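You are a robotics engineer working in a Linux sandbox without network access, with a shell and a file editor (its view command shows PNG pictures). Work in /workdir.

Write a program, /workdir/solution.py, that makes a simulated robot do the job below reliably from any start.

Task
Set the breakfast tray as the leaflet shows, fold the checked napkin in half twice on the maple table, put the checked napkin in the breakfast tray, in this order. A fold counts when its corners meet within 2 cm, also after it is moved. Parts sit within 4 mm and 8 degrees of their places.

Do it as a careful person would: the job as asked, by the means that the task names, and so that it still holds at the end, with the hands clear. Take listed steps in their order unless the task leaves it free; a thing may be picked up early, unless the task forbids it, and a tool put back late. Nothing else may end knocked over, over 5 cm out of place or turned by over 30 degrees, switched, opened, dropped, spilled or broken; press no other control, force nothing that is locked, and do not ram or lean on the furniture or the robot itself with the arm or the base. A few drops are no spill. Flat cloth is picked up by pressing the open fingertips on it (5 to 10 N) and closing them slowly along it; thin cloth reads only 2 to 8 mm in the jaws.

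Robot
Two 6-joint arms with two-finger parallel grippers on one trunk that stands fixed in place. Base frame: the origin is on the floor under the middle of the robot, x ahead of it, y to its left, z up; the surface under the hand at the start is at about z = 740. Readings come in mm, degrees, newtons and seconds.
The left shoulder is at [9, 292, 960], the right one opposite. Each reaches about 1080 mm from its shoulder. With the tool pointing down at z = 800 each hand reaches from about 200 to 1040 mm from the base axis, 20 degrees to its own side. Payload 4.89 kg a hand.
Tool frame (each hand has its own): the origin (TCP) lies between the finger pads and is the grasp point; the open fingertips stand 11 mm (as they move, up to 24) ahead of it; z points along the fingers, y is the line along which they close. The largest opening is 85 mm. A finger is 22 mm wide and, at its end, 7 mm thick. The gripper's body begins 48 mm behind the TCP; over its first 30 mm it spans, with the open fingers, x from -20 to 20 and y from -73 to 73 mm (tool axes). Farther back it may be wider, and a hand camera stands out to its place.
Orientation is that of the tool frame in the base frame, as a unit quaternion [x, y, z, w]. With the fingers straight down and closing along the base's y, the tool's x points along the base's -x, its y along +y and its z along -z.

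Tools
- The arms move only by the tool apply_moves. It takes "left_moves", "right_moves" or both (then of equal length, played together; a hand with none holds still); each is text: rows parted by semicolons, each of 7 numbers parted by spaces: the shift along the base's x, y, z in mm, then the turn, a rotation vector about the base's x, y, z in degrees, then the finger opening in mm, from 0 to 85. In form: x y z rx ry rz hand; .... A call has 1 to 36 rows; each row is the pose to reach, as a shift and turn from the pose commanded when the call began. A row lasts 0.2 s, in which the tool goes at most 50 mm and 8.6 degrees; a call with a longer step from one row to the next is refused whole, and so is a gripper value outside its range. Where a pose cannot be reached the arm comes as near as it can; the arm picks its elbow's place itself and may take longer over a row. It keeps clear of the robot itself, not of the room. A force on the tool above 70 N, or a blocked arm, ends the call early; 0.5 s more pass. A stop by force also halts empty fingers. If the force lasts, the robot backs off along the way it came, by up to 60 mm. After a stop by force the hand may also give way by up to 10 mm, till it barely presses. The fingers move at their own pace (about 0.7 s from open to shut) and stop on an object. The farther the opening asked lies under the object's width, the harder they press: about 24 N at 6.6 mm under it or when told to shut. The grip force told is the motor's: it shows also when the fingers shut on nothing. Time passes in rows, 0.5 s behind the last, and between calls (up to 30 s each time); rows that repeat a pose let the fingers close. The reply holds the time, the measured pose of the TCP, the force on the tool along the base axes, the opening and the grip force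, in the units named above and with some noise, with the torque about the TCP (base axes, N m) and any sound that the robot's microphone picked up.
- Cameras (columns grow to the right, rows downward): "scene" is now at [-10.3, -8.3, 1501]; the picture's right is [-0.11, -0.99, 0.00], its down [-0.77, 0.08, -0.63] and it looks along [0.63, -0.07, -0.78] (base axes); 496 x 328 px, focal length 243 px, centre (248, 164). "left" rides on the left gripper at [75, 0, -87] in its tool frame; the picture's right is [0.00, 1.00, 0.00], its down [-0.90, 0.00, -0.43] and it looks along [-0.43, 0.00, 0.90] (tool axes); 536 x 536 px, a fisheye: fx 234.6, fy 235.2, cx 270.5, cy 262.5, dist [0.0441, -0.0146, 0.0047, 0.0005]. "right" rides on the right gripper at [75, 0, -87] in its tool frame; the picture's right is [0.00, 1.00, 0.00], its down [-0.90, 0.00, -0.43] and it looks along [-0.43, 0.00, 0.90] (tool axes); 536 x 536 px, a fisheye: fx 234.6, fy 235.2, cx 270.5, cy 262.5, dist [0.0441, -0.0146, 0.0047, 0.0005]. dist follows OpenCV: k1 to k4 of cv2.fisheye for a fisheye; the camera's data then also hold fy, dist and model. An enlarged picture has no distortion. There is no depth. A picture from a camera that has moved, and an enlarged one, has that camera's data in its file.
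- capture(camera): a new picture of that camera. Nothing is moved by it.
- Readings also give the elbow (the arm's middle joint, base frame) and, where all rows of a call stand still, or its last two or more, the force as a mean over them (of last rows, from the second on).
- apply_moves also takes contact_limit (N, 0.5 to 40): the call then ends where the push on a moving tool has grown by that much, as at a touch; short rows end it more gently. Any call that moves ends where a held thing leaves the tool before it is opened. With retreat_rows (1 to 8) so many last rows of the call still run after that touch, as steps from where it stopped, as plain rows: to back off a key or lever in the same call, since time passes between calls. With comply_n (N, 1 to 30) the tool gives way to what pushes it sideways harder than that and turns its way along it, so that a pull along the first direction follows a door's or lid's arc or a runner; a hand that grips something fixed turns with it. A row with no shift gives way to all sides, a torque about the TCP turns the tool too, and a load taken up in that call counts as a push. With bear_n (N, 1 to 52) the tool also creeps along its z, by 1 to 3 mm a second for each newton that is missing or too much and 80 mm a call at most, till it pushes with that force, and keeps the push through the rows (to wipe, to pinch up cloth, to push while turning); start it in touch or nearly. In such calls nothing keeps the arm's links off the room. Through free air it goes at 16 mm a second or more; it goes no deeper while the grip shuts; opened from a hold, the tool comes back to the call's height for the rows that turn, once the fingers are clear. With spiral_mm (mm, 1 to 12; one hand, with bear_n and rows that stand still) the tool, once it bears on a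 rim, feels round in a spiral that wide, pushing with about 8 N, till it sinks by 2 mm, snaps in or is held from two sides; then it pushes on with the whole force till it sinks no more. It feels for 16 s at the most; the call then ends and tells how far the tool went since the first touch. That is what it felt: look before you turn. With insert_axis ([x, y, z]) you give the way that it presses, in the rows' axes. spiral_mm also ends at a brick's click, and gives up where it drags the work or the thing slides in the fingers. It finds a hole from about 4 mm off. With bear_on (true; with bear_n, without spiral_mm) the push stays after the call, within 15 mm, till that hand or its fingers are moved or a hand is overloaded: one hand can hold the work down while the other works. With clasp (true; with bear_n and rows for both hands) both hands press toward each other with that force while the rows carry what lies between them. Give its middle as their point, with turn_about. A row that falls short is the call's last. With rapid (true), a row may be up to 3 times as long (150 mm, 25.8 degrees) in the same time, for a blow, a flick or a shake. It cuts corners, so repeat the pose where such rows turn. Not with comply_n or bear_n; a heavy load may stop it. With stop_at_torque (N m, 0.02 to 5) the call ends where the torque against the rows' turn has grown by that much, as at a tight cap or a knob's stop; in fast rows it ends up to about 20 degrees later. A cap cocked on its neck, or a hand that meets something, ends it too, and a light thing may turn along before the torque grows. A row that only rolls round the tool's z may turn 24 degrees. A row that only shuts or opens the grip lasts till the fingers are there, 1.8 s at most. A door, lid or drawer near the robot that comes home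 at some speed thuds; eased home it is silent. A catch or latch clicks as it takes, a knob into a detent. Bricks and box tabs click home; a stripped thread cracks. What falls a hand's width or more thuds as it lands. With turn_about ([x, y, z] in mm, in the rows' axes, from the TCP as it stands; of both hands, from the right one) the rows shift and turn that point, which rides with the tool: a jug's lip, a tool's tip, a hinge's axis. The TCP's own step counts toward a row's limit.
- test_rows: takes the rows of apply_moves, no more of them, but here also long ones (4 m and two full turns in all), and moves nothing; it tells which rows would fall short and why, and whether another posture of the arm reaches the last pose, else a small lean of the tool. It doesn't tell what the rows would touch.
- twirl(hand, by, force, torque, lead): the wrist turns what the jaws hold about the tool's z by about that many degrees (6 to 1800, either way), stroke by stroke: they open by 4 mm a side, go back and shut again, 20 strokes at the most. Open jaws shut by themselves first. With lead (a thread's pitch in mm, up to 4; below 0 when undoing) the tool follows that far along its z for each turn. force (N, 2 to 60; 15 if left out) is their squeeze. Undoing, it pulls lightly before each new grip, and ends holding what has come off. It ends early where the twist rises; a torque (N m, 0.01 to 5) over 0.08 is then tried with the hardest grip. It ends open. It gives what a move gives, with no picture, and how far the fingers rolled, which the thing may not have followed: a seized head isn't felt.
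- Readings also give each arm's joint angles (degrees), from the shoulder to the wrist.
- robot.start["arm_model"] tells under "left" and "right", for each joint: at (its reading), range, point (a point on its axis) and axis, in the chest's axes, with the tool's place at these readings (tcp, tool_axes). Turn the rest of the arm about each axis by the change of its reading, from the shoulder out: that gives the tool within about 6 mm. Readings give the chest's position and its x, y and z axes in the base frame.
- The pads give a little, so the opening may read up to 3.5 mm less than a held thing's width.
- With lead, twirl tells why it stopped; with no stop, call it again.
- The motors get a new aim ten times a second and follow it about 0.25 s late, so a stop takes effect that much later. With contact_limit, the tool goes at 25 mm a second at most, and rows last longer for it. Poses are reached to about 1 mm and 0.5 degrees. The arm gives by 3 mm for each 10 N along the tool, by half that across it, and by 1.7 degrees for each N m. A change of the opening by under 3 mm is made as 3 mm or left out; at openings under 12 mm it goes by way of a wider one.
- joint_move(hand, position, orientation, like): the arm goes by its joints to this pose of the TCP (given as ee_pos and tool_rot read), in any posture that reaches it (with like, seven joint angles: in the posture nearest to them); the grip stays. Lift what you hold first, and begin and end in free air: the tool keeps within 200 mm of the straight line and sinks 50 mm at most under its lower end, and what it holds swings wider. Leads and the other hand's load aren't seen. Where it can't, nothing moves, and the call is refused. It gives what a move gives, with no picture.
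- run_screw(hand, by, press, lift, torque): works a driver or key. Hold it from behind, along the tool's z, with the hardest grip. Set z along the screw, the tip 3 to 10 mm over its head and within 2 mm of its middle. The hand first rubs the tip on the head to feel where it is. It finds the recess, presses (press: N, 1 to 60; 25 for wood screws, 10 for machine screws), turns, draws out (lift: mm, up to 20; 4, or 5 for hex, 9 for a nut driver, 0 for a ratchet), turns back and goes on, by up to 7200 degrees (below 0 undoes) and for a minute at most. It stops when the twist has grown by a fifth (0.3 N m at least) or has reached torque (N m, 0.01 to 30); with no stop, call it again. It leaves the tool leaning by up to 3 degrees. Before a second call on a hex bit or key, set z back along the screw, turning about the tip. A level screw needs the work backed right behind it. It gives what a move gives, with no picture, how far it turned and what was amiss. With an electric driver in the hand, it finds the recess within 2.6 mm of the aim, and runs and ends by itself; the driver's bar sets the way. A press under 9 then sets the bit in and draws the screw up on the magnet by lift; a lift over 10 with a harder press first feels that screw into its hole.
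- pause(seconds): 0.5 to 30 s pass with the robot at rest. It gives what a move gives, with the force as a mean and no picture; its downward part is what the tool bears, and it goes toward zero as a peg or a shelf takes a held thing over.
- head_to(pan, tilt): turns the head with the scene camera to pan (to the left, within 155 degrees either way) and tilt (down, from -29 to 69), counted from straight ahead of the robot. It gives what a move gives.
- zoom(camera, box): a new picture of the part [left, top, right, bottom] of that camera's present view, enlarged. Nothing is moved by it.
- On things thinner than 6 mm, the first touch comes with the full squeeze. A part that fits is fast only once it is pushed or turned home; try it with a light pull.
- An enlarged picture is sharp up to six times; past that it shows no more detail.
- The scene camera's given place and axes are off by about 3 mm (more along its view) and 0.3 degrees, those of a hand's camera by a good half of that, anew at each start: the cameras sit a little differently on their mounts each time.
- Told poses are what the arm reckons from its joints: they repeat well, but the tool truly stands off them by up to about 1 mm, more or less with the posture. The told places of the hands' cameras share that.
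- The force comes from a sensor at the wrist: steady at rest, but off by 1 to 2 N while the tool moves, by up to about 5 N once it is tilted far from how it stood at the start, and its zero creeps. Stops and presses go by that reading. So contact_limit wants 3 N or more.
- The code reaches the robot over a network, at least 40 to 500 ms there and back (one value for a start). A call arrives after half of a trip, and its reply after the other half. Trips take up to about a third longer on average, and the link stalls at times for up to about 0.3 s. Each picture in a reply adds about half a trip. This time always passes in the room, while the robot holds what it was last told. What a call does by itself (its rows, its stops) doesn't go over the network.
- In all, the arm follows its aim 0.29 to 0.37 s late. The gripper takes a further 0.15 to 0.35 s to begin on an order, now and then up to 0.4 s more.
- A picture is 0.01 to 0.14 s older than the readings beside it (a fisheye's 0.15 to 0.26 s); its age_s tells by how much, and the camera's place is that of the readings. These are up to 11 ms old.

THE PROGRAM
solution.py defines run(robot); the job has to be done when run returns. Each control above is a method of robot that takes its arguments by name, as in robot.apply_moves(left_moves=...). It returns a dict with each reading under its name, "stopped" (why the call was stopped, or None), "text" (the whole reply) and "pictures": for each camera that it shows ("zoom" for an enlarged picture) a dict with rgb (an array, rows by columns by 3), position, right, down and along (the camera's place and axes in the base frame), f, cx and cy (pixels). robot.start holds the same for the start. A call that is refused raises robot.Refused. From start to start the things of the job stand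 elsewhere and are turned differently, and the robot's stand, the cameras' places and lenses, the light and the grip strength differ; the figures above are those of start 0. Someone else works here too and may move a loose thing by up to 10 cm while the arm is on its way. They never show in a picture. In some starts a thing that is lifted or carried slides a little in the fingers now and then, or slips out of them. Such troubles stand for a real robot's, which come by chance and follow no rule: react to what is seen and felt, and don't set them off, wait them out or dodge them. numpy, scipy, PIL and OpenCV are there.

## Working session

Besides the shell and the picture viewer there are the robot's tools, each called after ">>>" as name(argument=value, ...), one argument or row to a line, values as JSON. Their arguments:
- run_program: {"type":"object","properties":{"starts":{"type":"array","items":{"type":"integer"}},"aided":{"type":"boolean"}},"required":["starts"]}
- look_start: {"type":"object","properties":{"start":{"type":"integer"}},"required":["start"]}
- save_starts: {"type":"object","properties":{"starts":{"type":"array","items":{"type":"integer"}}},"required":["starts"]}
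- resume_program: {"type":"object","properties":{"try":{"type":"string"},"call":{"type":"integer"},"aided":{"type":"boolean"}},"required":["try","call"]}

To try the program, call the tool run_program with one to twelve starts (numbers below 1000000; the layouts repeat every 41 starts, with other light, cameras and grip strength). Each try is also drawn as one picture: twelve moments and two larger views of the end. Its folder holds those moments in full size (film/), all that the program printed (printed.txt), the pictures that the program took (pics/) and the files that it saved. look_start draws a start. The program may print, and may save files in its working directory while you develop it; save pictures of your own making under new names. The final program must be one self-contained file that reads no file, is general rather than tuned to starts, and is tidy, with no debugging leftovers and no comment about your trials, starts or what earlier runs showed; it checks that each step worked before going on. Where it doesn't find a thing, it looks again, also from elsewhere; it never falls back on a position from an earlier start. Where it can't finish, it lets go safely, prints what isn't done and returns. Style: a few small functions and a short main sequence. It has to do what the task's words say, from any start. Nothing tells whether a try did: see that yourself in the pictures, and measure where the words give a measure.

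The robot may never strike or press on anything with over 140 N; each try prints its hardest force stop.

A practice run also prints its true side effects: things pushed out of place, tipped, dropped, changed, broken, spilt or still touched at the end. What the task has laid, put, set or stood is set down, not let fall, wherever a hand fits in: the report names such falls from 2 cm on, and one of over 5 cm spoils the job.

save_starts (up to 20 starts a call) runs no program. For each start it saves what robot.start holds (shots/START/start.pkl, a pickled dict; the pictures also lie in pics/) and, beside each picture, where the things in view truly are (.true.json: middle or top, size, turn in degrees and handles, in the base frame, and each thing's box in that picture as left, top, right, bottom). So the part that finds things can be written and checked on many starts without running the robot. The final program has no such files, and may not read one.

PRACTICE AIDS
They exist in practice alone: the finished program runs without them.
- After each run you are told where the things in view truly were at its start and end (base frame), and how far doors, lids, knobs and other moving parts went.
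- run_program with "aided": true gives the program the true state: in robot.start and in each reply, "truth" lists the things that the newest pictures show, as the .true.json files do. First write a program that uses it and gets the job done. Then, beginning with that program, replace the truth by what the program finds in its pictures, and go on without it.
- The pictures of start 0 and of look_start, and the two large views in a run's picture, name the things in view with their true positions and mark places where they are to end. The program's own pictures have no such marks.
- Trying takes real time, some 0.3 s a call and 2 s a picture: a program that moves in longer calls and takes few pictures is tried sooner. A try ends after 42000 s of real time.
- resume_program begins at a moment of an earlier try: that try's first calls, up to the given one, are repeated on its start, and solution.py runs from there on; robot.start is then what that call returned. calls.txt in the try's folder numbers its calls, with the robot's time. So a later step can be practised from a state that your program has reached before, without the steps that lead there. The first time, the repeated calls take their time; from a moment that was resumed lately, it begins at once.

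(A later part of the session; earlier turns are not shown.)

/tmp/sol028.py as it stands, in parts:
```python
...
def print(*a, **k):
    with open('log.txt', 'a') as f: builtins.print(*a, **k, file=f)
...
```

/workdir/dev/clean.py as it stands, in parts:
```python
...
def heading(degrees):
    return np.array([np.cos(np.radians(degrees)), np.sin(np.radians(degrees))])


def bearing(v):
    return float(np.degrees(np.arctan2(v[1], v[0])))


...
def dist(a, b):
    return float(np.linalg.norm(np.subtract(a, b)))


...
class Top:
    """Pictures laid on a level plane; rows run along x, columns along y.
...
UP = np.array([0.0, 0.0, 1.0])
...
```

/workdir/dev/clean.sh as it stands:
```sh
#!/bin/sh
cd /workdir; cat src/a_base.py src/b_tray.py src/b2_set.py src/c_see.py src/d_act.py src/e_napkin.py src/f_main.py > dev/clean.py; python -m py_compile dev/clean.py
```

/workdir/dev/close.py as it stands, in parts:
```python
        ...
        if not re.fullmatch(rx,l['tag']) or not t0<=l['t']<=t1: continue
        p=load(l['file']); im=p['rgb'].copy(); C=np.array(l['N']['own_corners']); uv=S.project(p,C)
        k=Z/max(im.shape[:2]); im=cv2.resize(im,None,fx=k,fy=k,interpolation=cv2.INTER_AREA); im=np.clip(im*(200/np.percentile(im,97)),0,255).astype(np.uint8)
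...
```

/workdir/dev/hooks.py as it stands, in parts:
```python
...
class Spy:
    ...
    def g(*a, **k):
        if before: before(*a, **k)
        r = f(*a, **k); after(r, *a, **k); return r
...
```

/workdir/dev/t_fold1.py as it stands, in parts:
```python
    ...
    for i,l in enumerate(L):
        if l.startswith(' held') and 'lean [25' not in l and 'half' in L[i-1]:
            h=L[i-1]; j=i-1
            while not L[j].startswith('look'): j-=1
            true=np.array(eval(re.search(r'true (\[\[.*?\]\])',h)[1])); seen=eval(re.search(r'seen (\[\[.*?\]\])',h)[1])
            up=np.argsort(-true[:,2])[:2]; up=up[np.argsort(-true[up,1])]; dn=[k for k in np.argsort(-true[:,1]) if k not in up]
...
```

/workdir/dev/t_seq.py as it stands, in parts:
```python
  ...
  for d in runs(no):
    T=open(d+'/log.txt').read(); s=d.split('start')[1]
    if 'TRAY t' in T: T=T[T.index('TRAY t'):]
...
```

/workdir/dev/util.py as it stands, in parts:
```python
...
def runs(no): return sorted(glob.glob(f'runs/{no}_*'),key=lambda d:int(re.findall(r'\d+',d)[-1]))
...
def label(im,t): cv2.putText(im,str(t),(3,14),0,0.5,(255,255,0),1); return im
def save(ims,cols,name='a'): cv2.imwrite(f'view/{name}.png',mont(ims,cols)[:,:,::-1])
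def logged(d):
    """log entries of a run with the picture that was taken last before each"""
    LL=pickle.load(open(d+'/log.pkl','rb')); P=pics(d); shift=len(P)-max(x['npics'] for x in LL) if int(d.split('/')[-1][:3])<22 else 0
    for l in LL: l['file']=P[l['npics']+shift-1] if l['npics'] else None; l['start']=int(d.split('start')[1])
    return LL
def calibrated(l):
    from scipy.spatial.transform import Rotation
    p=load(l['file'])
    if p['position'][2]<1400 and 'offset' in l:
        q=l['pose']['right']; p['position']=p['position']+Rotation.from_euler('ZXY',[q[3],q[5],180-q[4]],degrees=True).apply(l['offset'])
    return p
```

```bash
cd /workdir && sed -n 60,310p src/b_tray.py; cat dev/util.py; cat dev/fallen_data.py dev/t_fallen.py
```

```text
        tips = xy + np.outer((-24, 24), closing)
        depths = [tray.depth(tips) for tray in (self.tray, self.side)]
        return (tips[:, 0].min() > self.front[0] + 5 and all(d.max() < -16 or d.min() > 26 for d in depths)
                and min(dist(xy, self.tray.hole(k)) for k in range(4)) > 100)


@dataclass
class Kind:
    """A round part. It is gripped `waist` above its foot, `ahead` in front of the TCP."""
    name: str
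    profile: tuple      # heights and radii of what shows
    width: float
    waist: float
    ahead: float
    clear: float        # least score of a sighting

    @property
    def height(self):
        return self.profile[-1][0]


CUP = Kind('egg cup', ((0, 19.5), (21, 19.5), (22, 22), (43.5, 24.5)), 49, 43, 0, 0.4)
EGG = Kind('egg', ((18, 20), (24, 21), (34, 20), (42, 17.3), (49, 12.8), (54, 6.3), (55.5, 1)), 41, 24.2, 15, 0.17)
SALT = Kind('salt shaker', ((0, 14.5), (56.5, 14.5)), 30, 44, 0, 0.06)
PEPPER = Kind('pepper shaker', SALT.profile, 30, 44, 0, 0.06)


def cells(top, radius):
    steps = np.arange(-int(radius / top.scale), int(radius / top.scale) + 1) * top.scale
    return np.dstack(np.meshgrid(steps, steps, indexing='ij'))


def contrast(image, depth, band):
    """How much higher an image is just inside a shape than just outside; `depth` is 0 on its outline."""
    weight = depth * np.exp(-(depth / band) ** 2 / 2)
    weight /= np.where(weight > 0, weight[weight > 0].sum(), -weight[weight < 0].sum())
    return cv2.filter2D(np.asarray(image, np.float32), -1, weight.astype(np.float32))


def peaks(top, score, centre, radius, least):
    """The places near a centre where a score has a high point above `least`, the highest first."""
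    high = np.argwhere((score == ndimage.maximum_filter(score, int(25 / top.scale))) & (score > least) & top.seen)
    found = []
    for cell in sorted(high, key=lambda cell: -score[tuple(cell)]):
        if dist(top.world(cell), centre[:2]) < radius:
            patch = cv2.getRectSubPix(np.asarray(score, np.float32), (5, 5), tuple(map(float, cell[::-1])))
            patch = cv2.resize(patch, (25, 25), interpolation=cv2.INTER_CUBIC)
            found.append(top.world(cell + (np.array(np.unravel_index(patch.argmax(), patch.shape)) - 12) / 5))
    return found


def see_rectangle(top, image, size, least):
    """The tray of a size inside whose outline an image is higher than outside."""
    grid = cells(top, np.hypot(*size) / 2 + 30)

    def fit(yaw):
        score = contrast(image * top.seen, Tray(0, yaw, size).depth(grid) + 6, 8)
        return score.max(), yaw, np.unravel_index(score.argmax(), score.shape)

    rough = max(map(fit, range(0, 180, 4)))[1]
    score, yaw, cell = max(map(fit, np.arange(rough - 3, rough + 3.1, 0.5)))
    return Tray(top.world(cell), yaw, size) if score > least else None


def hole_score(top, k, band):
    return contrast(-top.light, HOLES[k][1] - np.linalg.norm(cells(top, 35), axis=-1), band)


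def see_tray(top, known=None):
    """The breakfast tray: darker and redder than the table. Its holes tell which way round it is."""
    brown = np.clip(np.minimum(top.red * 14, -top.light * 3), 0, 1) * (top.yellow > -0.15)
    tray = see_rectangle(top, brown, (250, 330), 0.25)
    if tray is None or known:
        return tray and Tray(tray.centre, known.yaw + wrap(tray.yaw - known.yaw, 180))
    scores, shifts = [hole_score(top, k, 3) for k in range(4)], cells(top, 21).reshape(-1, 2)

    def fit(yaw):
        score = np.min([top.at(scores[k], Tray(tray.centre + shifts, yaw).hole(k)) for k in range(4)], 0)
        return score.max(), yaw, score.argmax()

    _, yaw, k = max(fit(tray.yaw + half + turn) for half in (0, -180) for turn in range(-3, 4))
    return Tray(tray.centre + shifts[k], yaw)


def see_side_tray(top):
    grey = (top.yellow < -0.25) & (np.abs(top.red + 0.25) < 0.15) & (top.light < -0.2)
    return see_rectangle(top, grey, (280, 330), 0.35)


def see_front(top):
    """The middle of the table's front edge; the wood that is seen begins with the front face below it."""
    wood = (top.seen & (np.abs(top.red) < 0.2) & (np.abs(top.yellow) < 0.2) & (top.light > -0.8))
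    wood = largest(morph(wood, cv2.MORPH_OPEN, 15 / top.scale))
    columns = wood.sum(0) * top.scale > 150
    front = np.median(wood.argmax(0)[columns])
    rows = wood[int(front + 200 / top.scale):int(front + 750 / top.scale)]
    return top.world((front - 0.5, np.median(rows.argmax(1)))) + (10, 648)


def silhouette(top, profile, foot, axis=UP):
    """How far the cells around the foot of a round part lie inside its outline."""
    side, turns = unit(np.cross(axis, (1, 1, 1))), np.array([heading(a) for a in range(0, 360, 5)])
    ring = turns @ np.array([side, np.cross(axis, side)])
    rays = np.vstack([foot + height * axis + radius * ring for height, radius in profile]) - top.eye
    points = top.eye[:2] + rays[:, :2] * (top.z - top.eye[2]) / rays[:, 2:] - foot[:2]
    return np.min((points @ turns.T).max(0) - cells(top, 75) @ turns.T, axis=-1)


def colour(top, kind):
    """An image in which a kind of part stands out: cups are blue, eggs reddish, the salt is white, the pepper black."""
    blue = top.light - top.red - top.yellow
    return {CUP.name: -top.red - top.yellow, EGG.name: top.red,
            SALT.name: np.clip(blue, 0, 0.6), PEPPER.name: np.clip(-blue - 0.8, 0, 0.6)}[kind.name]


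def dot_rings(top):
    """Responds to the six holes in a shaker's cap."""
    level = np.log(blur(top.rgb[..., 1], 0.4 / top.scale) + 8)
    disc = cv2.getStructuringElement(cv2.MORPH_ELLIPSE, (2 * int(2.5 / top.scale) + 1,) * 2)
    dots = blur(cv2.morphologyEx(level, cv2.MORPH_BLACKHAT, disc), 0.5 / top.scale)

    def ring(first):
        shifts = (5.5 / top.scale * heading(a) for a in range(first, first + 360, 60))
        return [cv2.warpAffine(dots, np.array([[1, 0, b], [0, 1, a]]), dots.shape[::-1]) for a, b in shifts]

    return np.max([np.min(ring(a), 0) - np.mean(ring(a + 30), 0) for a in range(0, 60, 10)], 0)


def is_white(picture, xy, foot):
    """Tells the salt from the pepper by the side that faces the camera."""
    facing = bearing(picture['position'][:2] - xy)
    side = [(*(xy + 15 * heading(facing + a)), foot + z) for a in (-25, 0, 25) for z in (18, 25, 32)]
    cap = [(*(xy + 10 * heading(a)), foot + SALT.height) for a in range(0, 360, 45)]
    levels = [ndimage.map_coordinates(picture['rgb'][..., 2], project(picture, p).T[::-1], order=0) for p in (side, cap)]
    return np.median(levels[0]) > 0.7 * np.median(levels[1])


def see_shapes(picture, kind, foot, radius, scale=0.5):
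    """The feet of the upright parts of a kind's shape within `radius` of `foot`."""
    shaker = kind in (SALT, PEPPER)
    top = Top([picture], foot, radius + 55, foot[2] + (kind.height if shaker else kind.waist), scale)
    if shaker:
        score = dot_rings(top)
    else:
        score = contrast(colour(top, kind), silhouette(top, kind.profile, foot), 3 * scale)
    score = np.where(morph(top.seen, cv2.MORPH_ERODE, 30 / scale), score, 0)
    return [np.array([*xy, foot[2]]) for xy in peaks(top, score, foot, radius, kind.clear)]


def see_parts(picture, kind, foot, radius, scale=0.5):
    return [seen for seen in see_shapes(picture, kind, foot, radius, scale)
            if kind not in (SALT, PEPPER) or is_white(picture, seen[:2], seen[2]) == (kind is SALT)]


def see_blots(pictures, kind):
    """Places on the table with a kind's colour and size, whichever way up the part is; the clearest first."""
    top = Top(pictures, MIDDLE, 700, TABLE + 20, 2.0)
    return peaks(top, contrast(colour(top, kind), 20 - np.linalg.norm(cells(top, 60), axis=-1), 8), MIDDLE, 700, 0.1)


def slopes(image, steep=1e-9):
    """The directions in which an image rises, as complex numbers; they are shorter than 1 where it is not `steep`."""
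    rise = np.dstack(np.gradient(image)) @ (1, 1j)
    return rise / np.maximum(np.abs(rise), steep)


def traced(edges, depth, power):
    """How well edges follow a shape's outline: with `power` 1 they rise toward its inside, with 2 either way."""
    line = np.exp(-depth ** 2 / 2)
    return signal.correlate(edges, slopes(depth) ** power * line / line.sum(), 'same', 'fft').real


def see_fallen(picture, kind, ground):
    """The middle of a cup or shaker near a place and the way from its foot to its top, if it does not stand upright."""
    top = Top([picture], ground, 85, ground[2] + 20)
    inside, blue = morph(top.seen, cv2.MORPH_ERODE, 3), -top.red - top.yellow
    body = kind.profile if kind is CUP else ((0, 14.5), (44.5, 14.5))
    own = inside * slopes(blue if kind is CUP else (blue + top.light) * (1 if kind is SALT else -1), 0.06)
    every = inside * (slopes(top.light, 0.03) ** 2 + slopes(top.yellow, 0.03) ** 2) / 2

    def fit(axis):
        middle = ground + UP * (kind.height / 2 if axis[2] else np.mean(np.transpose(kind.profile)[1]))
        foot = middle - axis * kind.height / 2
        score = traced(own, silhouette(top, body, foot, axis), 1) + traced(every, silhouette(top, kind.profile, foot, axis), 2)
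        found = top.world(np.unravel_index(score.argmax(), score.shape))
        return score.max() / 2, np.r_[found + (middle - foot)[:2], middle[2]], axis

    score, middle, axis = max(map(fit, [UP, -UP] + [np.r_[heading(a), 0] for a in range(0, 360, 10)]), key=lambda f: f[0])
    return (middle, axis) if score > 0.57 and axis[2] < 1 else None


def see_hole(picture, k, xy, radius):
    top = Top([picture], xy, radius + 32, BLOCK, 0.4)
    return next(iter(peaks(top, hole_score(top, k, 0.8), xy, radius, 0.25)), None)


def egg_outline(eye, centre, axis):
    """Points of an egg's outline as a camera sees it, and the outward directions there."""
    view = unit(centre - eye)
    side, turn = unit(np.cross(view, (0, 0, 1))), np.linspace(0, 2 * np.pi, 90, endpoint=False)[:, None]
    normal = np.cos(turn) * side + np.sin(turn) * np.cross(side, view) - view * 23 / dist(centre, eye)
    across, rise = EGG_RADII[0], normal @ axis
    length = np.where(rise > 0, EGG_RADII[2], EGG_RADII[1])
    point = across ** 2 * normal + ((length ** 2 - across ** 2) * rise)[:, None] * axis
    return centre + point / np.sqrt((point * normal).sum(1))[:, None], normal


def first_edges(picture, tint, points, normals, reach):
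    """For lines that start inside a plain shape: how far from their points the shape ends, and whether it does."""
    steps = np.arange(-reach - 0.5, reach + 0.6, 0.125)
    cells = project(picture, points[:, None] + steps[:, None] * normals[:, None]) - 0.5
    lines = cv2.remap(tint, *np.moveaxis(cells, -1, 0).astype(np.float32), cv2.INTER_LINEAR)
    slope = np.linalg.norm(lines[:, 8:] - lines[:, :-8], axis=2)
    edge = (slope == ndimage.maximum_filter1d(slope, 9)) & (slope > 0.06)
    return steps[edge.argmax(1) + 4], edge.any(1)


def fit_egg(pictures, tints, guess, axis, rim):
    """Fit an egg's outline above a rim; tells the share of it that lies on edges, the egg's centre and its axis."""
    def outlines(state):
        return [egg_outline(picture['position'], centre, unit(state[:3]))
                for picture, centre in zip(pictures, state[3:].reshape(-1, 3))]

    def misfit(state):
        gaps = [((points - edges) * normals).sum(1)[valid] for (points, normals), (edges, valid) in zip(outlines(state), seen)]
        return np.concatenate([*gaps, 0.1 * (state[:3] - start[:3]), 0.03 * (state[3:] - start[3:])])

    state = start = np.r_[axis, np.tile(guess, len(pictures))]
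    for reach, play in ((8, 2), (6, 1), (4, 0.4), (2, 0.15), (1, 0.08)):
        seen, count = [], 0
        for picture, tint, (points, normals) in zip(pictures, tints, outlines(state)):
            offsets, found = first_edges(picture, tint, points, normals, reach)
            seen.append((points + offsets[:, None] * normals, found & (points[:, 2] > rim + 1)))
            count += np.sum(points[:, 2] > rim + 1)
        state = least_squares(misfit, state, loss='cauchy', f_scale=play, max_nfev=25).x
    return np.sum(np.abs(misfit(state)[:-len(state)]) < 0.15) / max(count, 80), state[3:].reshape(-1, 3).mean(0), unit(state[:3])


def see_egg(pictures, guess, rim):
    """The centre of an egg in its cup, and its slant from the upright in degrees along x and y."""
    levels = [np.log(blur(picture['rgb'], 1.2) + 8) for picture in pictures]
    tints = [2 * level - 1.65 * level.mean(2, keepdims=True) for level in levels]
    starts = [(0, (0, 0, 1)), (6, (0, 0, -1))]
    starts += [(rise, (*(side * heading(a)), up)) for rise, side, up in ((0, 0.3, 0.95), (8, 1, 0)) for a in range(0, 360, 60)]
    fits = []
    for rise, axis in starts:
        fits.append(fit_egg(pictures, tints, guess + (0, 0, rise), axis, rim))
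        share, centre, axis = max(fits, key=lambda fit: fit[0])
        if share > 0.9 and len(fits) > 1:
            break
    return (centre, unit(axis[:2]) * np.degrees(np.arccos(axis[2]))) if share > 0.5 else None
import json,glob,cv2,numpy as np,pickle,re,sys,os
sys.path.insert(0,os.path.dirname(__file__))
from mont import mont
def load(f):
    p={k:(np.array(v) if isinstance(v,list) else v) for k,v in json.load(open(f[:-4]+'.json')).items()}
    p['rgb']=cv2.imread(f)[:,:,::-1].copy(); return p
def runs(no): return sorted(glob.glob(f'runs/{no}_*'),key=lambda d:int(re.findall(r'\d+',d)[-1]))
def pics(d): return [f for f in sorted(glob.glob(d+'/pics/*.png')) if '/000_' not in f]
def label(im,t): cv2.putText(im,str(t),(3,14),0,0.5,(255,255,0),1); return im
def save(ims,cols,name='a'): cv2.imwrite(f'view/{name}.png',mont(ims,cols)[:,:,::-1])
def logged(d):
    """log entries of a run with the picture that was taken last before each"""
    LL=pickle.load(open(d+'/log.pkl','rb')); P=pics(d); shift=len(P)-max(x['npics'] for x in LL) if int(d.split('/')[-1][:3])<22 else 0
    for l in LL: l['file']=P[l['npics']+shift-1] if l['npics'] else None; l['start']=int(d.split('start')[1])
    return LL
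def calibrated(l):
    from scipy.spatial.transform import Rotation
    p=load(l['file'])
    if p['position'][2]<1400 and 'offset' in l:
        q=l['pose']['right']; p['position']=p['position']+Rotation.from_euler('ZXY',[q[3],q[5],180-q[4]],degrees=True).apply(l['offset'])
    return p
import sys; sys.path.insert(0,'dev'); sys.path.insert(0,'.')
from util import *
NAMES={'small salt shaker':'SALT','small pepper shaker':'PEPPER','egg cup':'CUP'}
def data():
    out=[]
    for no in ('027','028'):
      for d in runs(no):
        for l in logged(d):
            if l['tag']!='glance' or 'truth' not in l or l['pose']['right'][6] not in (54,73): continue
            kinds=('CUP',) if l['pose']['right'][6]==73 else ('SALT','PEPPER')
            near=[t for t in l['truth'] if NAMES.get(t['name']) in kinds and np.hypot(*(np.array(t['centre'][:2])-l['point'][:2]))<65]
            l['near']=near; l['kinds']=kinds; l['run']=d[5:]; out.append(l)
    return out
import os; os.environ['OMP_NUM_THREADS']=os.environ['OPENBLAS_NUM_THREADS']='1'
import sys; sys.path.insert(0,'dev'); sys.path.insert(0,'.')
from fallen_data import *; import clean as S, time
from clean import *
from scipy import signal
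from multiprocessing import Pool
cv2.setNumThreads(1)
def sil(top, profile, foot, axis=UP):
    side, turns = unit(np.cross(axis, (1, 1, 1))), np.array([heading(a) for a in range(0, 360, 10)])
    ring = turns @ np.array([side, np.cross(axis, side)])
    rays = np.vstack([foot + height * axis + radius * ring for height, radius in profile]) - top.eye
    points = top.eye[:2] + rays[:, :2] * (top.z - top.eye[2]) / rays[:, 2:] - foot[:2]
    return np.min((points @ turns.T).max(0) - cells(top, 75) @ turns.T, axis=-1)
def slope(image, full=1e-9):
    rise = np.dstack(np.gradient(image)) @ (1, 1j)
    return rise / np.maximum(np.abs(rise), full)
def traced(slopes, depth, power=1):
    line = np.exp(-depth ** 2 / 2)
    return signal.correlate(slopes, slope(depth) ** power * line / line.sum(), 'same', 'fft').real
def see_fallen(picture, kind, ground):
    top = Top([picture], ground, 85, ground[2] + 20, 1.0)
    body = kind.profile if kind is CUP else ((0, 14.5), (44.5, 14.5))
    image = -top.red - top.yellow if kind is CUP else (top.light - top.red - top.yellow) * (1 if kind is SALT else -1)
    ok = morph(top.seen, cv2.MORPH_ERODE, 3)
    own = slope(image, 0.06) * ok; any_ = sum(slope(c, 0.03) ** 2 for c in (top.light, top.yellow)) / 2 * ok
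    def fit(axis):
        middle = ground + UP * (kind.height / 2 if axis[2] else np.mean(np.transpose(kind.profile)[1]))
        foot = middle - axis * kind.height / 2
        depth, whole = sil(top, body, foot, axis), sil(top, kind.profile, foot, axis)
        a, b = traced(own, depth), traced(any_, whole, 2)
        out = {}
        for w in (0, 0.5, 1, 2):
            cell = np.unravel_index((a + w * b).argmax(), a.shape)
            out[w] = dict(score=(a + w * b).max() / (1 + w), m=np.r_[top.world(cell) + (middle - foot)[:2], middle[2]], axis=axis, a=a[cell], b=b[cell])
        return out
    return [fit(a) for a in [UP, -UP] + [np.r_[heading(a), 0] for a in range(0, 360, 10)]]
def job(a):
    l,kn=a; kind=getattr(S,kn); g=np.array(l['point'])-(0,0,kind.waist)
    return l['run'],l['t'],kn,[t for t in l['truth'] if NAMES.get(t['name'])==kn and np.hypot(*(np.array(t['centre'][:2])-g[:2]))<110],see_fallen(calibrated(l),kind,g)
J=[(l,kn) for l in data() if l['kinds']==('CUP',) and l['run'][:3]=='028' or l['kinds']!=('CUP',) and not(any(t['tilt']<30 for t in l['near']) and not any(t['tilt']>30 for t in l['near'])) for kn in l['kinds']]
with Pool(2) as P: R=P.map(job,J,1)
pickle.dump(R,open('/tmp/fallen.pkl','wb'))
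for w in (0.5,1):
  rows={}; print('W',w)
  for run,t0,kn,ts,F in R:
    f=max((f[w] for f in F),key=lambda f:f['score']); t=min(ts,key=lambda t:dist(t['centre'][:2],f['m'][:2])) if ts else None
    k='false' if t is None or dist(t['centre'][:2],f['m'][:2])>25 else 'upright' if t['tilt']<30 else 'fallen'
    rows.setdefault((kn,k),[]).append((round(float(f['score']),2),run[9:],round(t0),int(f['axis'][2]))+((round(dist(t['centre'][:2],f['m'][:2]),1),round(wrap(bearing(f['axis'])-t['yaw']+90,360))) if k=='fallen' else ()))
  for k in sorted(rows): print(k,len(rows[k]),str(sorted(rows[k])[::-1][:6] if k[1]=='false' else [r for r in rows[k] if r[3]!=1] if k[1]=='upright' else sorted(rows[k])).replace(' ','').replace("'",''))
```

```bash
cd /workdir; sh dev/clean.sh; cat > dev/t_f2.py <<'EOF'
import sys; sys.path.insert(0,'dev'); from fallen_data import *; import clean as S; from clean import *
ims=[]
for s,kn,t0 in ((24,'PEPPER',354),(30,'SALT',407)):
    L=[l for l in logged(f'runs/030_start{s}') if l['tag']=='glance' and l['t']>t0]
    l=L[0]; p=calibrated(l); kind=getattr(S,kn); g=np.array(l['point'])-(0,0,kind.waist)
    print([ (t['centre'],t['tilt'],t['yaw']) for t in l['truth'] if NAMES.get(t['name'])==kn], g)
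    top=Top([p],g,85,g[2]+20,0.35)
    ims+= [cv2.resize(p['rgb'],(486,486)),cv2.resize(top.rgb.astype(np.uint8),(486,486))]
save(ims,4)
EOF
python dev/t_f2.py
```

```text
[([658.0, 53.0, 759.0], 90, 110.0)] [665.6  60.8 744.5]
[([687.0, 27.0, 772.0], 180, 17.0)] [719.2  31.6 744.5]
```

View /workdir/view/a.png

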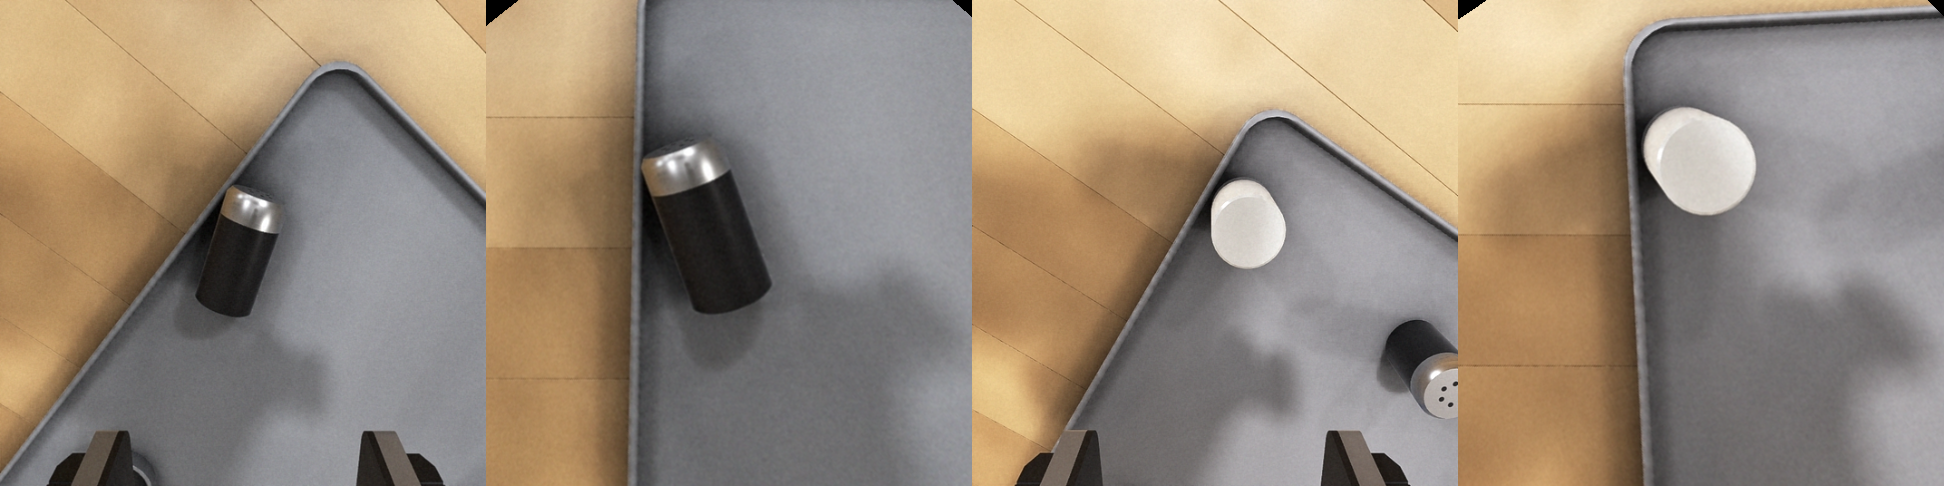

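```bash
cd /workdir && cat > dev/t_f3.py <<'EOF'
import os; os.environ['OMP_NUM_THREADS']=os.environ['OPENBLAS_NUM_THREADS']='1'
import sys; sys.path.insert(0,'dev'); from fallen_data import *; import clean as S; from clean import *
import inspect; from multiprocessing import Pool
src=inspect.getsource(S.see_fallen); src=src[:src.index('    score, middle, axis = max')]+'    return sorted(map(fit, [UP, -UP] + [np.r_[heading(a), 0] for a in range(0, 360, 10)]), key=lambda f: -f[0])\n'
exec(src.replace('def see_fallen','def allf'),S.__dict__)
def job(a):
    s,kn,l=a; p=calibrated(l); kind=getattr(S,kn); g=np.array(l['point'])-(0,0,kind.waist); F=S.allf(p,kind,g)
    T=[(t['centre'][:2],t['tilt'],t['yaw']) for t in l['truth'] if NAMES.get(t['name'])==kn and dist(t['centre'][:2],g[:2])<80]
    return s,round(l['t']),g[:2].round(),T,[(round(float(f[0]),2),f[1][:2].round().tolist(),int(f[2][2]),round(bearing(f[2]))) for f in F[:2]]
J=[(s,kn,l) for s,kn,t0 in ((24,'PEPPER',354),(30,'SALT',407)) for l in [l for l in logged(f'runs/030_start{s}') if l['tag']=='glance' and l['t']>t0][:8]]
with Pool(2) as P:
    for r in P.map(job,J): print(*r)
EOF
python dev/t_f3.py
```

```text
24 362 [666.  61.] [([658.0, 53.0], 90, 110.0)] [(0.54, [660.0, 54.0], 0, -160), (0.49, [674.0, 59.0], 0, 20)]
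24 380 [ 364. -633.] [] [(0.39, [294.0, -616.0], 0, 180), (0.33, [310.0, -587.0], 0, -90)]
24 397 [ 731. -510.] [] [(0.41, [780.0, -517.0], -1, -180), (0.38, [796.0, -508.0], 1, 0)]
24 415 [666.  61.] [([658.0, 53.0], 90, 110.0)] [(0.55, [660.0, 54.0], 0, -160), (0.5, [674.0, 59.0], 0, 20)]
24 432 [ 370. -637.] [] [(0.39, [306.0, -674.0], 0, 90), (0.37, [306.0, -686.0], 0, -90)]
24 449 [ 731. -510.] [] [(0.42, [780.0, -507.0], -1, -180), (0.41, [796.0, -509.0], 1, 0)]
24 466 [ 741. -454.] [] [(0.38, [779.0, -507.0], -1, -180), (0.37, [723.0, -510.0], 0, 170)]
24 482 [666.  61.] [([658.0, 53.0], 90, 110.0)] [(0.55, [660.0, 54.0], 0, -160), (0.51, [675.0, 59.0], 0, 20)]
30 413 [719.  32.] [([687.0, 27.0], 180, 17.0)] [(0.52, [688.0, 29.0], 1, 0), (0.48, [683.0, 27.0], -1, -180)]
30 428 [ 457. -257.] [] [(0.49, [469.0, -259.0], 0, 180), (0.48, [472.0, -253.0], -1, -180)]
30 442 [ 669. -713.] [] [(0.34, [698.0, -724.0], 0, 0), (0.34, [711.0, -770.0], 0, 150)]
30 457 [719.  32.] [([687.0, 27.0], 180, 17.0)] [(0.51, [688.0, 30.0], 1, 0), (0.48, [682.0, 26.0], -1, -180)]
30 471 [ 457. -257.] [] [(0.47, [468.0, -192.0], 0, -170), (0.46, [480.0, -189.0], 0, 10)]
30 485 [ 669. -713.] [] [(0.38, [627.0, -764.0], 0, 180), (0.37, [626.0, -765.0], 0, 0)]
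30 501 [653. 345.] [] [(0.36, [644.0, 401.0], 0, -90), (0.35, [645.0, 413.0], 0, 90)]
30 517 [719.  32.] [([687.0, 27.0], 180, 17.0)] [(0.56, [689.0, 26.0], 1, 0), (0.46, [683.0, 26.0], -1, -180)]
```

```bash
cd /workdir && cat > dev/t_stow.py <<'EOF'
import sys; sys.path.insert(0,'dev'); from util import *; import clean as S
f=lambda v:str(np.round(v).astype(int).tolist()).replace(' ','')
A=[]
for no in sys.argv[1:]:
  for d in runs(no):
    if 'STOWED' not in open(d+'/log.txt').read(): continue
    L=logged(d); k=[k for k,l in enumerate(L) if l['tag']=='held' and l['pose']['left'][4]>20][-1]
    k1=[j for j in range(k) if L[j]['tag']=='held' and L[j]['pose']['left'][4]<20][-1]
    C=lambda j:np.array(L[j]['N']['own_corners'])
    c=C(k1-1); low=np.argsort(c[:,2])[:2]; hi=np.argsort(c[:,2])[2:]
    pair={sg:(hi[np.argmax(sg*c[hi,1])],low[np.argmax(sg*c[low,1])]) for sg in (1,-1)}
    order=[pair[1][1],pair[1][0],pair[-1][0],pair[-1][1]]   # bottom .. top
    def rel(j):
        c=C(j)[order]; a=S.bearing(c.mean(0)[:2]-np.array(L[j]['N']['centre'][:2])); R=np.array([S.heading(a-135),S.heading(a-45)])
        return (c[:,:2]-c[:,:2].mean(0))@R.T
    ch=[j for j in range(k,len(L)) if L[j]['tag']=='check']; sc=[j for j in range(k,len(L)) if L[j]['tag']=='scooped'][-1]; e=[j for j in ch if j<sc][-1]
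    g=lambda j:max(S.dist(a,b) for a in C(j) for b in C(j))
    print(no,str(L[0]['start']).rjust(2),'fold',f(rel(ch[0])).ljust(33),'edge',f(rel(e)).ljust(33),'end',f(rel(ch[-1])).ljust(33),f'{g(ch[0]):.0f} {g(ch[-1]):.0f}','z',f(C(ch[0])[order,2]-740))
    A.append([rel(ch[0]),rel(e),rel(ch[-1])])
A=np.array(A); print('mean',[f(m) for m in A.mean(0)]); print('sd',[f(m) for m in A.std(0)]); print('change',f((A[:,2]-A[:,0]).mean(0)),f((A[:,2]-A[:,0]).std(0)))
EOF
python dev/t_stow.py 028 030
```

```text
028  2 fold [[-4,-8],[-1,0],[8,14],[-4,-5]]   edge [[-3,-10],[2,-1],[5,15],[-4,-5]]  end [[-8,-6],[1,-4],[9,19],[-2,-8]]   27 31 z [1,1,10,7]
028  3 fold [[-2,0],[2,-1],[7,6],[-7,-5]]     edge [[-2,0],[6,-2],[2,6],[-7,-4]]     end [[-1,-1],[2,-2],[5,5],[-6,-2]]    18 14 z [1,1,4,1]
028  8 fold [[3,4],[-2,3],[6,6],[-8,-14]]     edge [[3,3],[-2,3],[6,8],[-7,-14]]     end [[6,3],[-2,-1],[7,10],[-11,-12]]  24 28 z [6,1,15,14]
028  9 fold [[2,-1],[6,5],[-5,-1],[-3,-4]]    edge [[3,-1],[6,6],[-5,-1],[-4,-4]]    end [[2,0],[4,4],[-3,0],[-3,-4]]      13 12 z [2,1,6,4]
028 11 fold [[-1,-3],[5,2],[-2,1],[-1,0]]     edge [[0,-3],[4,1],[-2,2],[-2,0]]      end [[-3,-3],[2,3],[1,1],[0,-1]]      8 8 z [2,1,4,3]
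028 12 fold [[-1,0],[4,-2],[0,1],[-3,1]]      edge [[-1,0],[5,-3],[0,2],[-4,1]]      end [[0,-3],[1,-2],[1,4],[-2,0]]      8 9 z [2,1,4,3]
028 15 fold [[-4,-4],[1,2],[11,-2],[-7,5]]    edge [[-5,-4],[1,1],[11,-1],[-7,5]]    end [[-4,-4],[0,1],[11,-2],[-7,6]]    23 24 z [1,1,13,1]
028 18 fold [[3,-2],[7,-1],[-5,4],[-5,0]]     edge [[2,-3],[8,-2],[-5,4],[-5,0]]     end [[1,-5],[5,-4],[-2,6],[-4,3]]     14 14 z [4,1,7,6]
030 19 fold [[-4,-10],[-2,-6],[3,8],[2,8]]    edge [[-3,-11],[-1,-7],[2,9],[1,9]]    end [[-3,-10],[-2,-10],[5,10],[1,10]] 19 22 z [4,3,3,2]
030 21 fold [[3,0],[6,1],[0,2],[-9,-3]]       edge [[5,-1],[8,1],[-5,3],[-8,-3]]     end [[5,-2],[7,-2],[0,5],[-11,-1]]    22 18 z [1,1,20,17]
030 24 fold [[1,-3],[6,1],[-4,1],[-3,1]]      edge [[0,-3],[7,2],[-4,2],[-3,0]]      end [[1,-4],[4,-1],[-2,4],[-2,1]]     13 9 z [1,1,9,1]
030 26 fold [[-1,-2],[3,-5],[-1,6],[0,1]]     edge [[0,-3],[10,-2],[-9,3],[-1,2]]    end [[1,-4],[8,-5],[-11,8],[2,0]]     12 23 z [2,1,3,3]
030 27 fold [[9,-8],[-3,8],[-1,1],[-4,-1]]    edge [[10,-9],[-3,7],[-2,2],[-5,-1]]   end [[9,-10],[-3,2],[0,5],[-5,3]]     20 19 z [2,3,7,6]
030 28 fold [[6,4],[3,5],[0,-6],[-8,-3]]      edge [[4,4],[5,5],[-1,-6],[-8,-3]]     end [[4,5],[1,5],[-1,-7],[-4,-2]]     16 14 z [2,1,8,1]
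030 30 fold [[-2,-2],[5,2],[-1,-4],[-2,3]]    edge [[-1,-2],[5,2],[-1,-2],[-2,3]]    end [[-3,-1],[3,2],[2,-3],[-2,3]]     10 8 z [1,1,4,1]
030 31 fold [[5,-2],[5,4],[-4,0],[-7,-2]]     edge [[5,-1],[7,4],[-5,-1],[-7,-2]]    end [[3,-1],[5,4],[-1,-1],[-6,-2]]    14 13 z [5,1,8,6]
030 34 fold [[5,2],[8,3],[-6,-2],[-7,-3]]     edge [[6,0],[8,2],[-7,-1],[-7,-1]]     end [[6,2],[8,4],[-8,-4],[-6,-3]]     17 18 z [1,1,1,1]
030 35 fold [[-1,1],[16,2],[-7,-2],[-8,-2]]   edge [[-1,0],[8,4],[-3,-1],[-4,-3]]    end [[-2,-2],[10,4],[-4,0],[-5,-2]]   25 16 z [1,1,2,1]
mean ['[[1,-2],[4,1],[0,2],[-5,-1]]', '[[1,-2],[5,1],[-1,2],[-5,-1]]', '[[1,-3],[3,0],[0,3],[-4,-1]]']
sd ['[[4,4],[4,3],[5,5],[3,4]]', '[[4,4],[4,3],[5,5],[3,5]]', '[[4,4],[4,4],[5,6],[3,5]]']
change [[0,-1],[-1,-1],[1,1],[1,0]] [[2,1],[2,2],[3,2],[2,2]]
```

```bash
cd /workdir && cat > dev/t_y2.py <<'EOF'
import sys,re; sys.path.insert(0,'dev'); from util import *
f=lambda v:str(np.round(v).astype(int).tolist()).replace(' ','')
for no in sys.argv[1:]:
  for d in runs(no):
    L=open(d+'/log.txt').read().split('\n'); s=d.split('start')[1]; P=logged(d); H=[l for l in P if l['tag']=='held' and l['pose']['left'][4]>20]; n=0
    for i,l in enumerate(L):
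        if l.startswith(' held') and 'lean [25' in l:
            h=L[i-1]; n+=1
            true=np.array(eval(re.search(r'true (\[\[.*?\]\])',h)[1])); m=re.search(r'seen (\[\[.*?\]\])',h); seen=m and np.array(eval(m[1]))
            lo=np.argsort(true[:,2])[:2]; hi=np.argsort(true[:,2])[2:]
            sl=[x for x in L[i:] if x.startswith(' slipped')][0]; after=np.array(eval(re.search(r'(\[\[.*?\]\])',sl)[1]))
            held=np.array(eval(re.search(r'(\[\[.*?\]\])',l)[1]))
            box=re.search(r'box (\[.*?\])',[x for x in L[:i] if x.startswith('check')][-1])[1]
            print(no,s.rjust(2),re.search(r' v\d+',h)[0],'tries',1+L[i-2].startswith('half')+L[i-3].startswith('half'),'box',box,'seen',m and f(seen),m and f'len {np.hypot(*(seen[0]-seen[1])):.0f}','true',f(true[lo]),'| held low',f(held[lo,:2].mean(0)),'top',f(held[hi,:2].mean(0)),'| after low',f(after[lo,:2].mean(0)),'top',f(after[hi,:2].mean(0)))
EOF
python dev/t_y2.py 028 030
```

```text
028  2  v15 tries 1 box [294, 131] seen [[-18,72],[-38,-57]] len 131 true [[-21,65,1],[-18,73,1]] | held low [-22,1] top [-10,8] | after low [-22,4] top [-16,12]
028  3  v23 tries 1 box [297, 136] seen [[-9,49],[5,-91]] len 141 true [[-2,48,1],[-6,50,3]] | held low [-20,6] top [-14,8] | after low [-20,8] top [-20,9]
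028  8  v20 tries 1 box [298, 141] seen [[-19,66],[-19,-69]] len 135 true [[-14,72,1],[-10,72,11]] | held low [-15,4] top [-12,-4] | after low [-14,4] top [-16,-2]
028  9  v13 tries 1 box [297, 145] seen [[-10,78],[-17,-66]] len 144 true [[-12,79,1],[-16,73,5]] | held low [-18,8] top [-14,2] | after low [-18,9] top [-26,6]
028 11  v13 tries 1 box [296, 143] seen [[-24,87],[-25,-57]] len 144 true [[-16,87,4],[-21,83,5]] | held low [-16,2] top [-14,4] | after low [-16,5] top [-20,6]
028 12  v13 tries 1 box [296, 145] seen [[-12,58],[-8,-87]] len 145 true [[-13,54,1],[-18,56,1]] | held low [-20,4] top [-15,2] | after low [-20,6] top [-22,8]
028 14  v13 tries 1 box [297, 132] seen [[-7,40],[5,-89]] len 130 true [[-8,38,2],[-9,49,14]] | held low [-21,-4] top [-6,4] | after low [-22,-6] top [-10,8]
028 14  v24 tries 1 box [296, 131] seen [[-29,73],[-37,-51]] len 124 true [[-52,-25,1],[162,-48,1]] | held low [32,-142] top [-20,-8] | after low [39,-141] top [-24,-6]
028 15  v16 tries 1 box [296, 135] seen [[-31,61],[-22,-80]] len 141 true [[-19,64,5],[-24,58,6]] | held low [-12,4] top [-5,0] | after low [-12,3] top [-9,6]
028 17  v32 tries 3 box [296, 138] seen None None true [[-27,67,6],[-6,-20,6]] | held low [-29,-48] top [35,-17] | after low [-34,-46] top [26,-14]
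028 18  v28 tries 3 box [297, 143] seen [[-8,18],[21,-120]] len 141 true [[1,16,1],[0,15,14]] | held low [-10,4] top [-13,7] | after low [-11,6] top [-21,9]
030 19  v33 tries 1 box [296, 141] seen [[-14,55],[-9,-70]] len 125 true [[-16,54,5],[-14,58,5]] | held low [-21,-8] top [-13,6] | after low [-26,-6] top [-20,10]
030 21  v11 tries 1 box [299, 142] seen [[-9,63],[-7,-81]] len 144 true [[-9,61,1],[-12,60,2]] | held low [-26,9] top [-14,4] | after low [-26,8] top [-35,6]
030 24  v19 tries 1 box [297, 142] seen [[-18,67],[-5,-76]] len 144 true [[-6,69,2],[-11,65,5]] | held low [-10,-2] top [-14,-6] | after low [-14,-1] top [-20,1]
030 27  v15 tries 1 box [298, 140] seen [[-22,77],[-30,-64]] len 141 true [[-10,63,2],[-22,79,3]] | held low [-14,4] top [-13,2] | after low [-14,5] top [-20,5]
030 28  v20 tries 1 box [297, 144] seen [[-23,82],[-35,-58]] len 141 true [[-23,84,1],[-20,84,4]] | held low [-12,14] top [-14,5] | after low [-10,18] top [-20,10]
030 30  v13 tries 1 box [297, 145] seen [[-13,40],[6,-103]] len 144 true [[-18,35,1],[-10,39,1]] | held low [-18,-2] top [-13,-4] | after low [-17,1] top [-20,0]
030 31  v14 tries 1 box [297, 145] seen [[-5,60],[-10,-86]] len 146 true [[-9,58,1],[-9,51,12]] | held low [-10,8] top [-16,4] | after low [-10,10] top [-22,10]
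030 34  v13 tries 1 box [297, 146] seen [[-10,46],[2,-93]] len 140 true [[-8,50,1],[-5,51,1]] | held low [-14,10] top [-16,2] | after low [-14,10] top [-28,6]
030 35  v15 tries 1 box [295, 142] seen [[-25,60],[-7,-80]] len 141 true [[-4,60,1],[-21,59,3]] | held low [-10,3] top [-16,-1] | after low [-10,3] top [-24,-1]
```

```bash
cd /workdir && python - <<'EOF'
import sys,re; sys.path.insert(0,'dev'); from util import *
ims=[]
for s,n in ((19,0),(19,2),(26,0),(26,1),(32,0),(32,1),(30,0),(27,0)):
    d=f'runs/030_start{s}'; L=logged(d); K=[k for k,l in enumerate(L) if l['tag']=='held' and l['pose']['left'][4]<20]
    l=next(x for x in L[K[n]:] if x['tag']=='check'); im=cv2.imread(f'{d}/v{l["view"]:02d}.png')[:,:,::-1]
    print(im.shape); ims.append(label(cv2.resize(im,(480,480)).copy(),f'      {s}.{n}'))
save(ims,4)
EOF
```

```text
(420, 420, 3)
(420, 420, 3)
(420, 420, 3)
(420, 420, 3)
(420, 420, 3)
(420, 420, 3)
(420, 420, 3)
(420, 420, 3)
```

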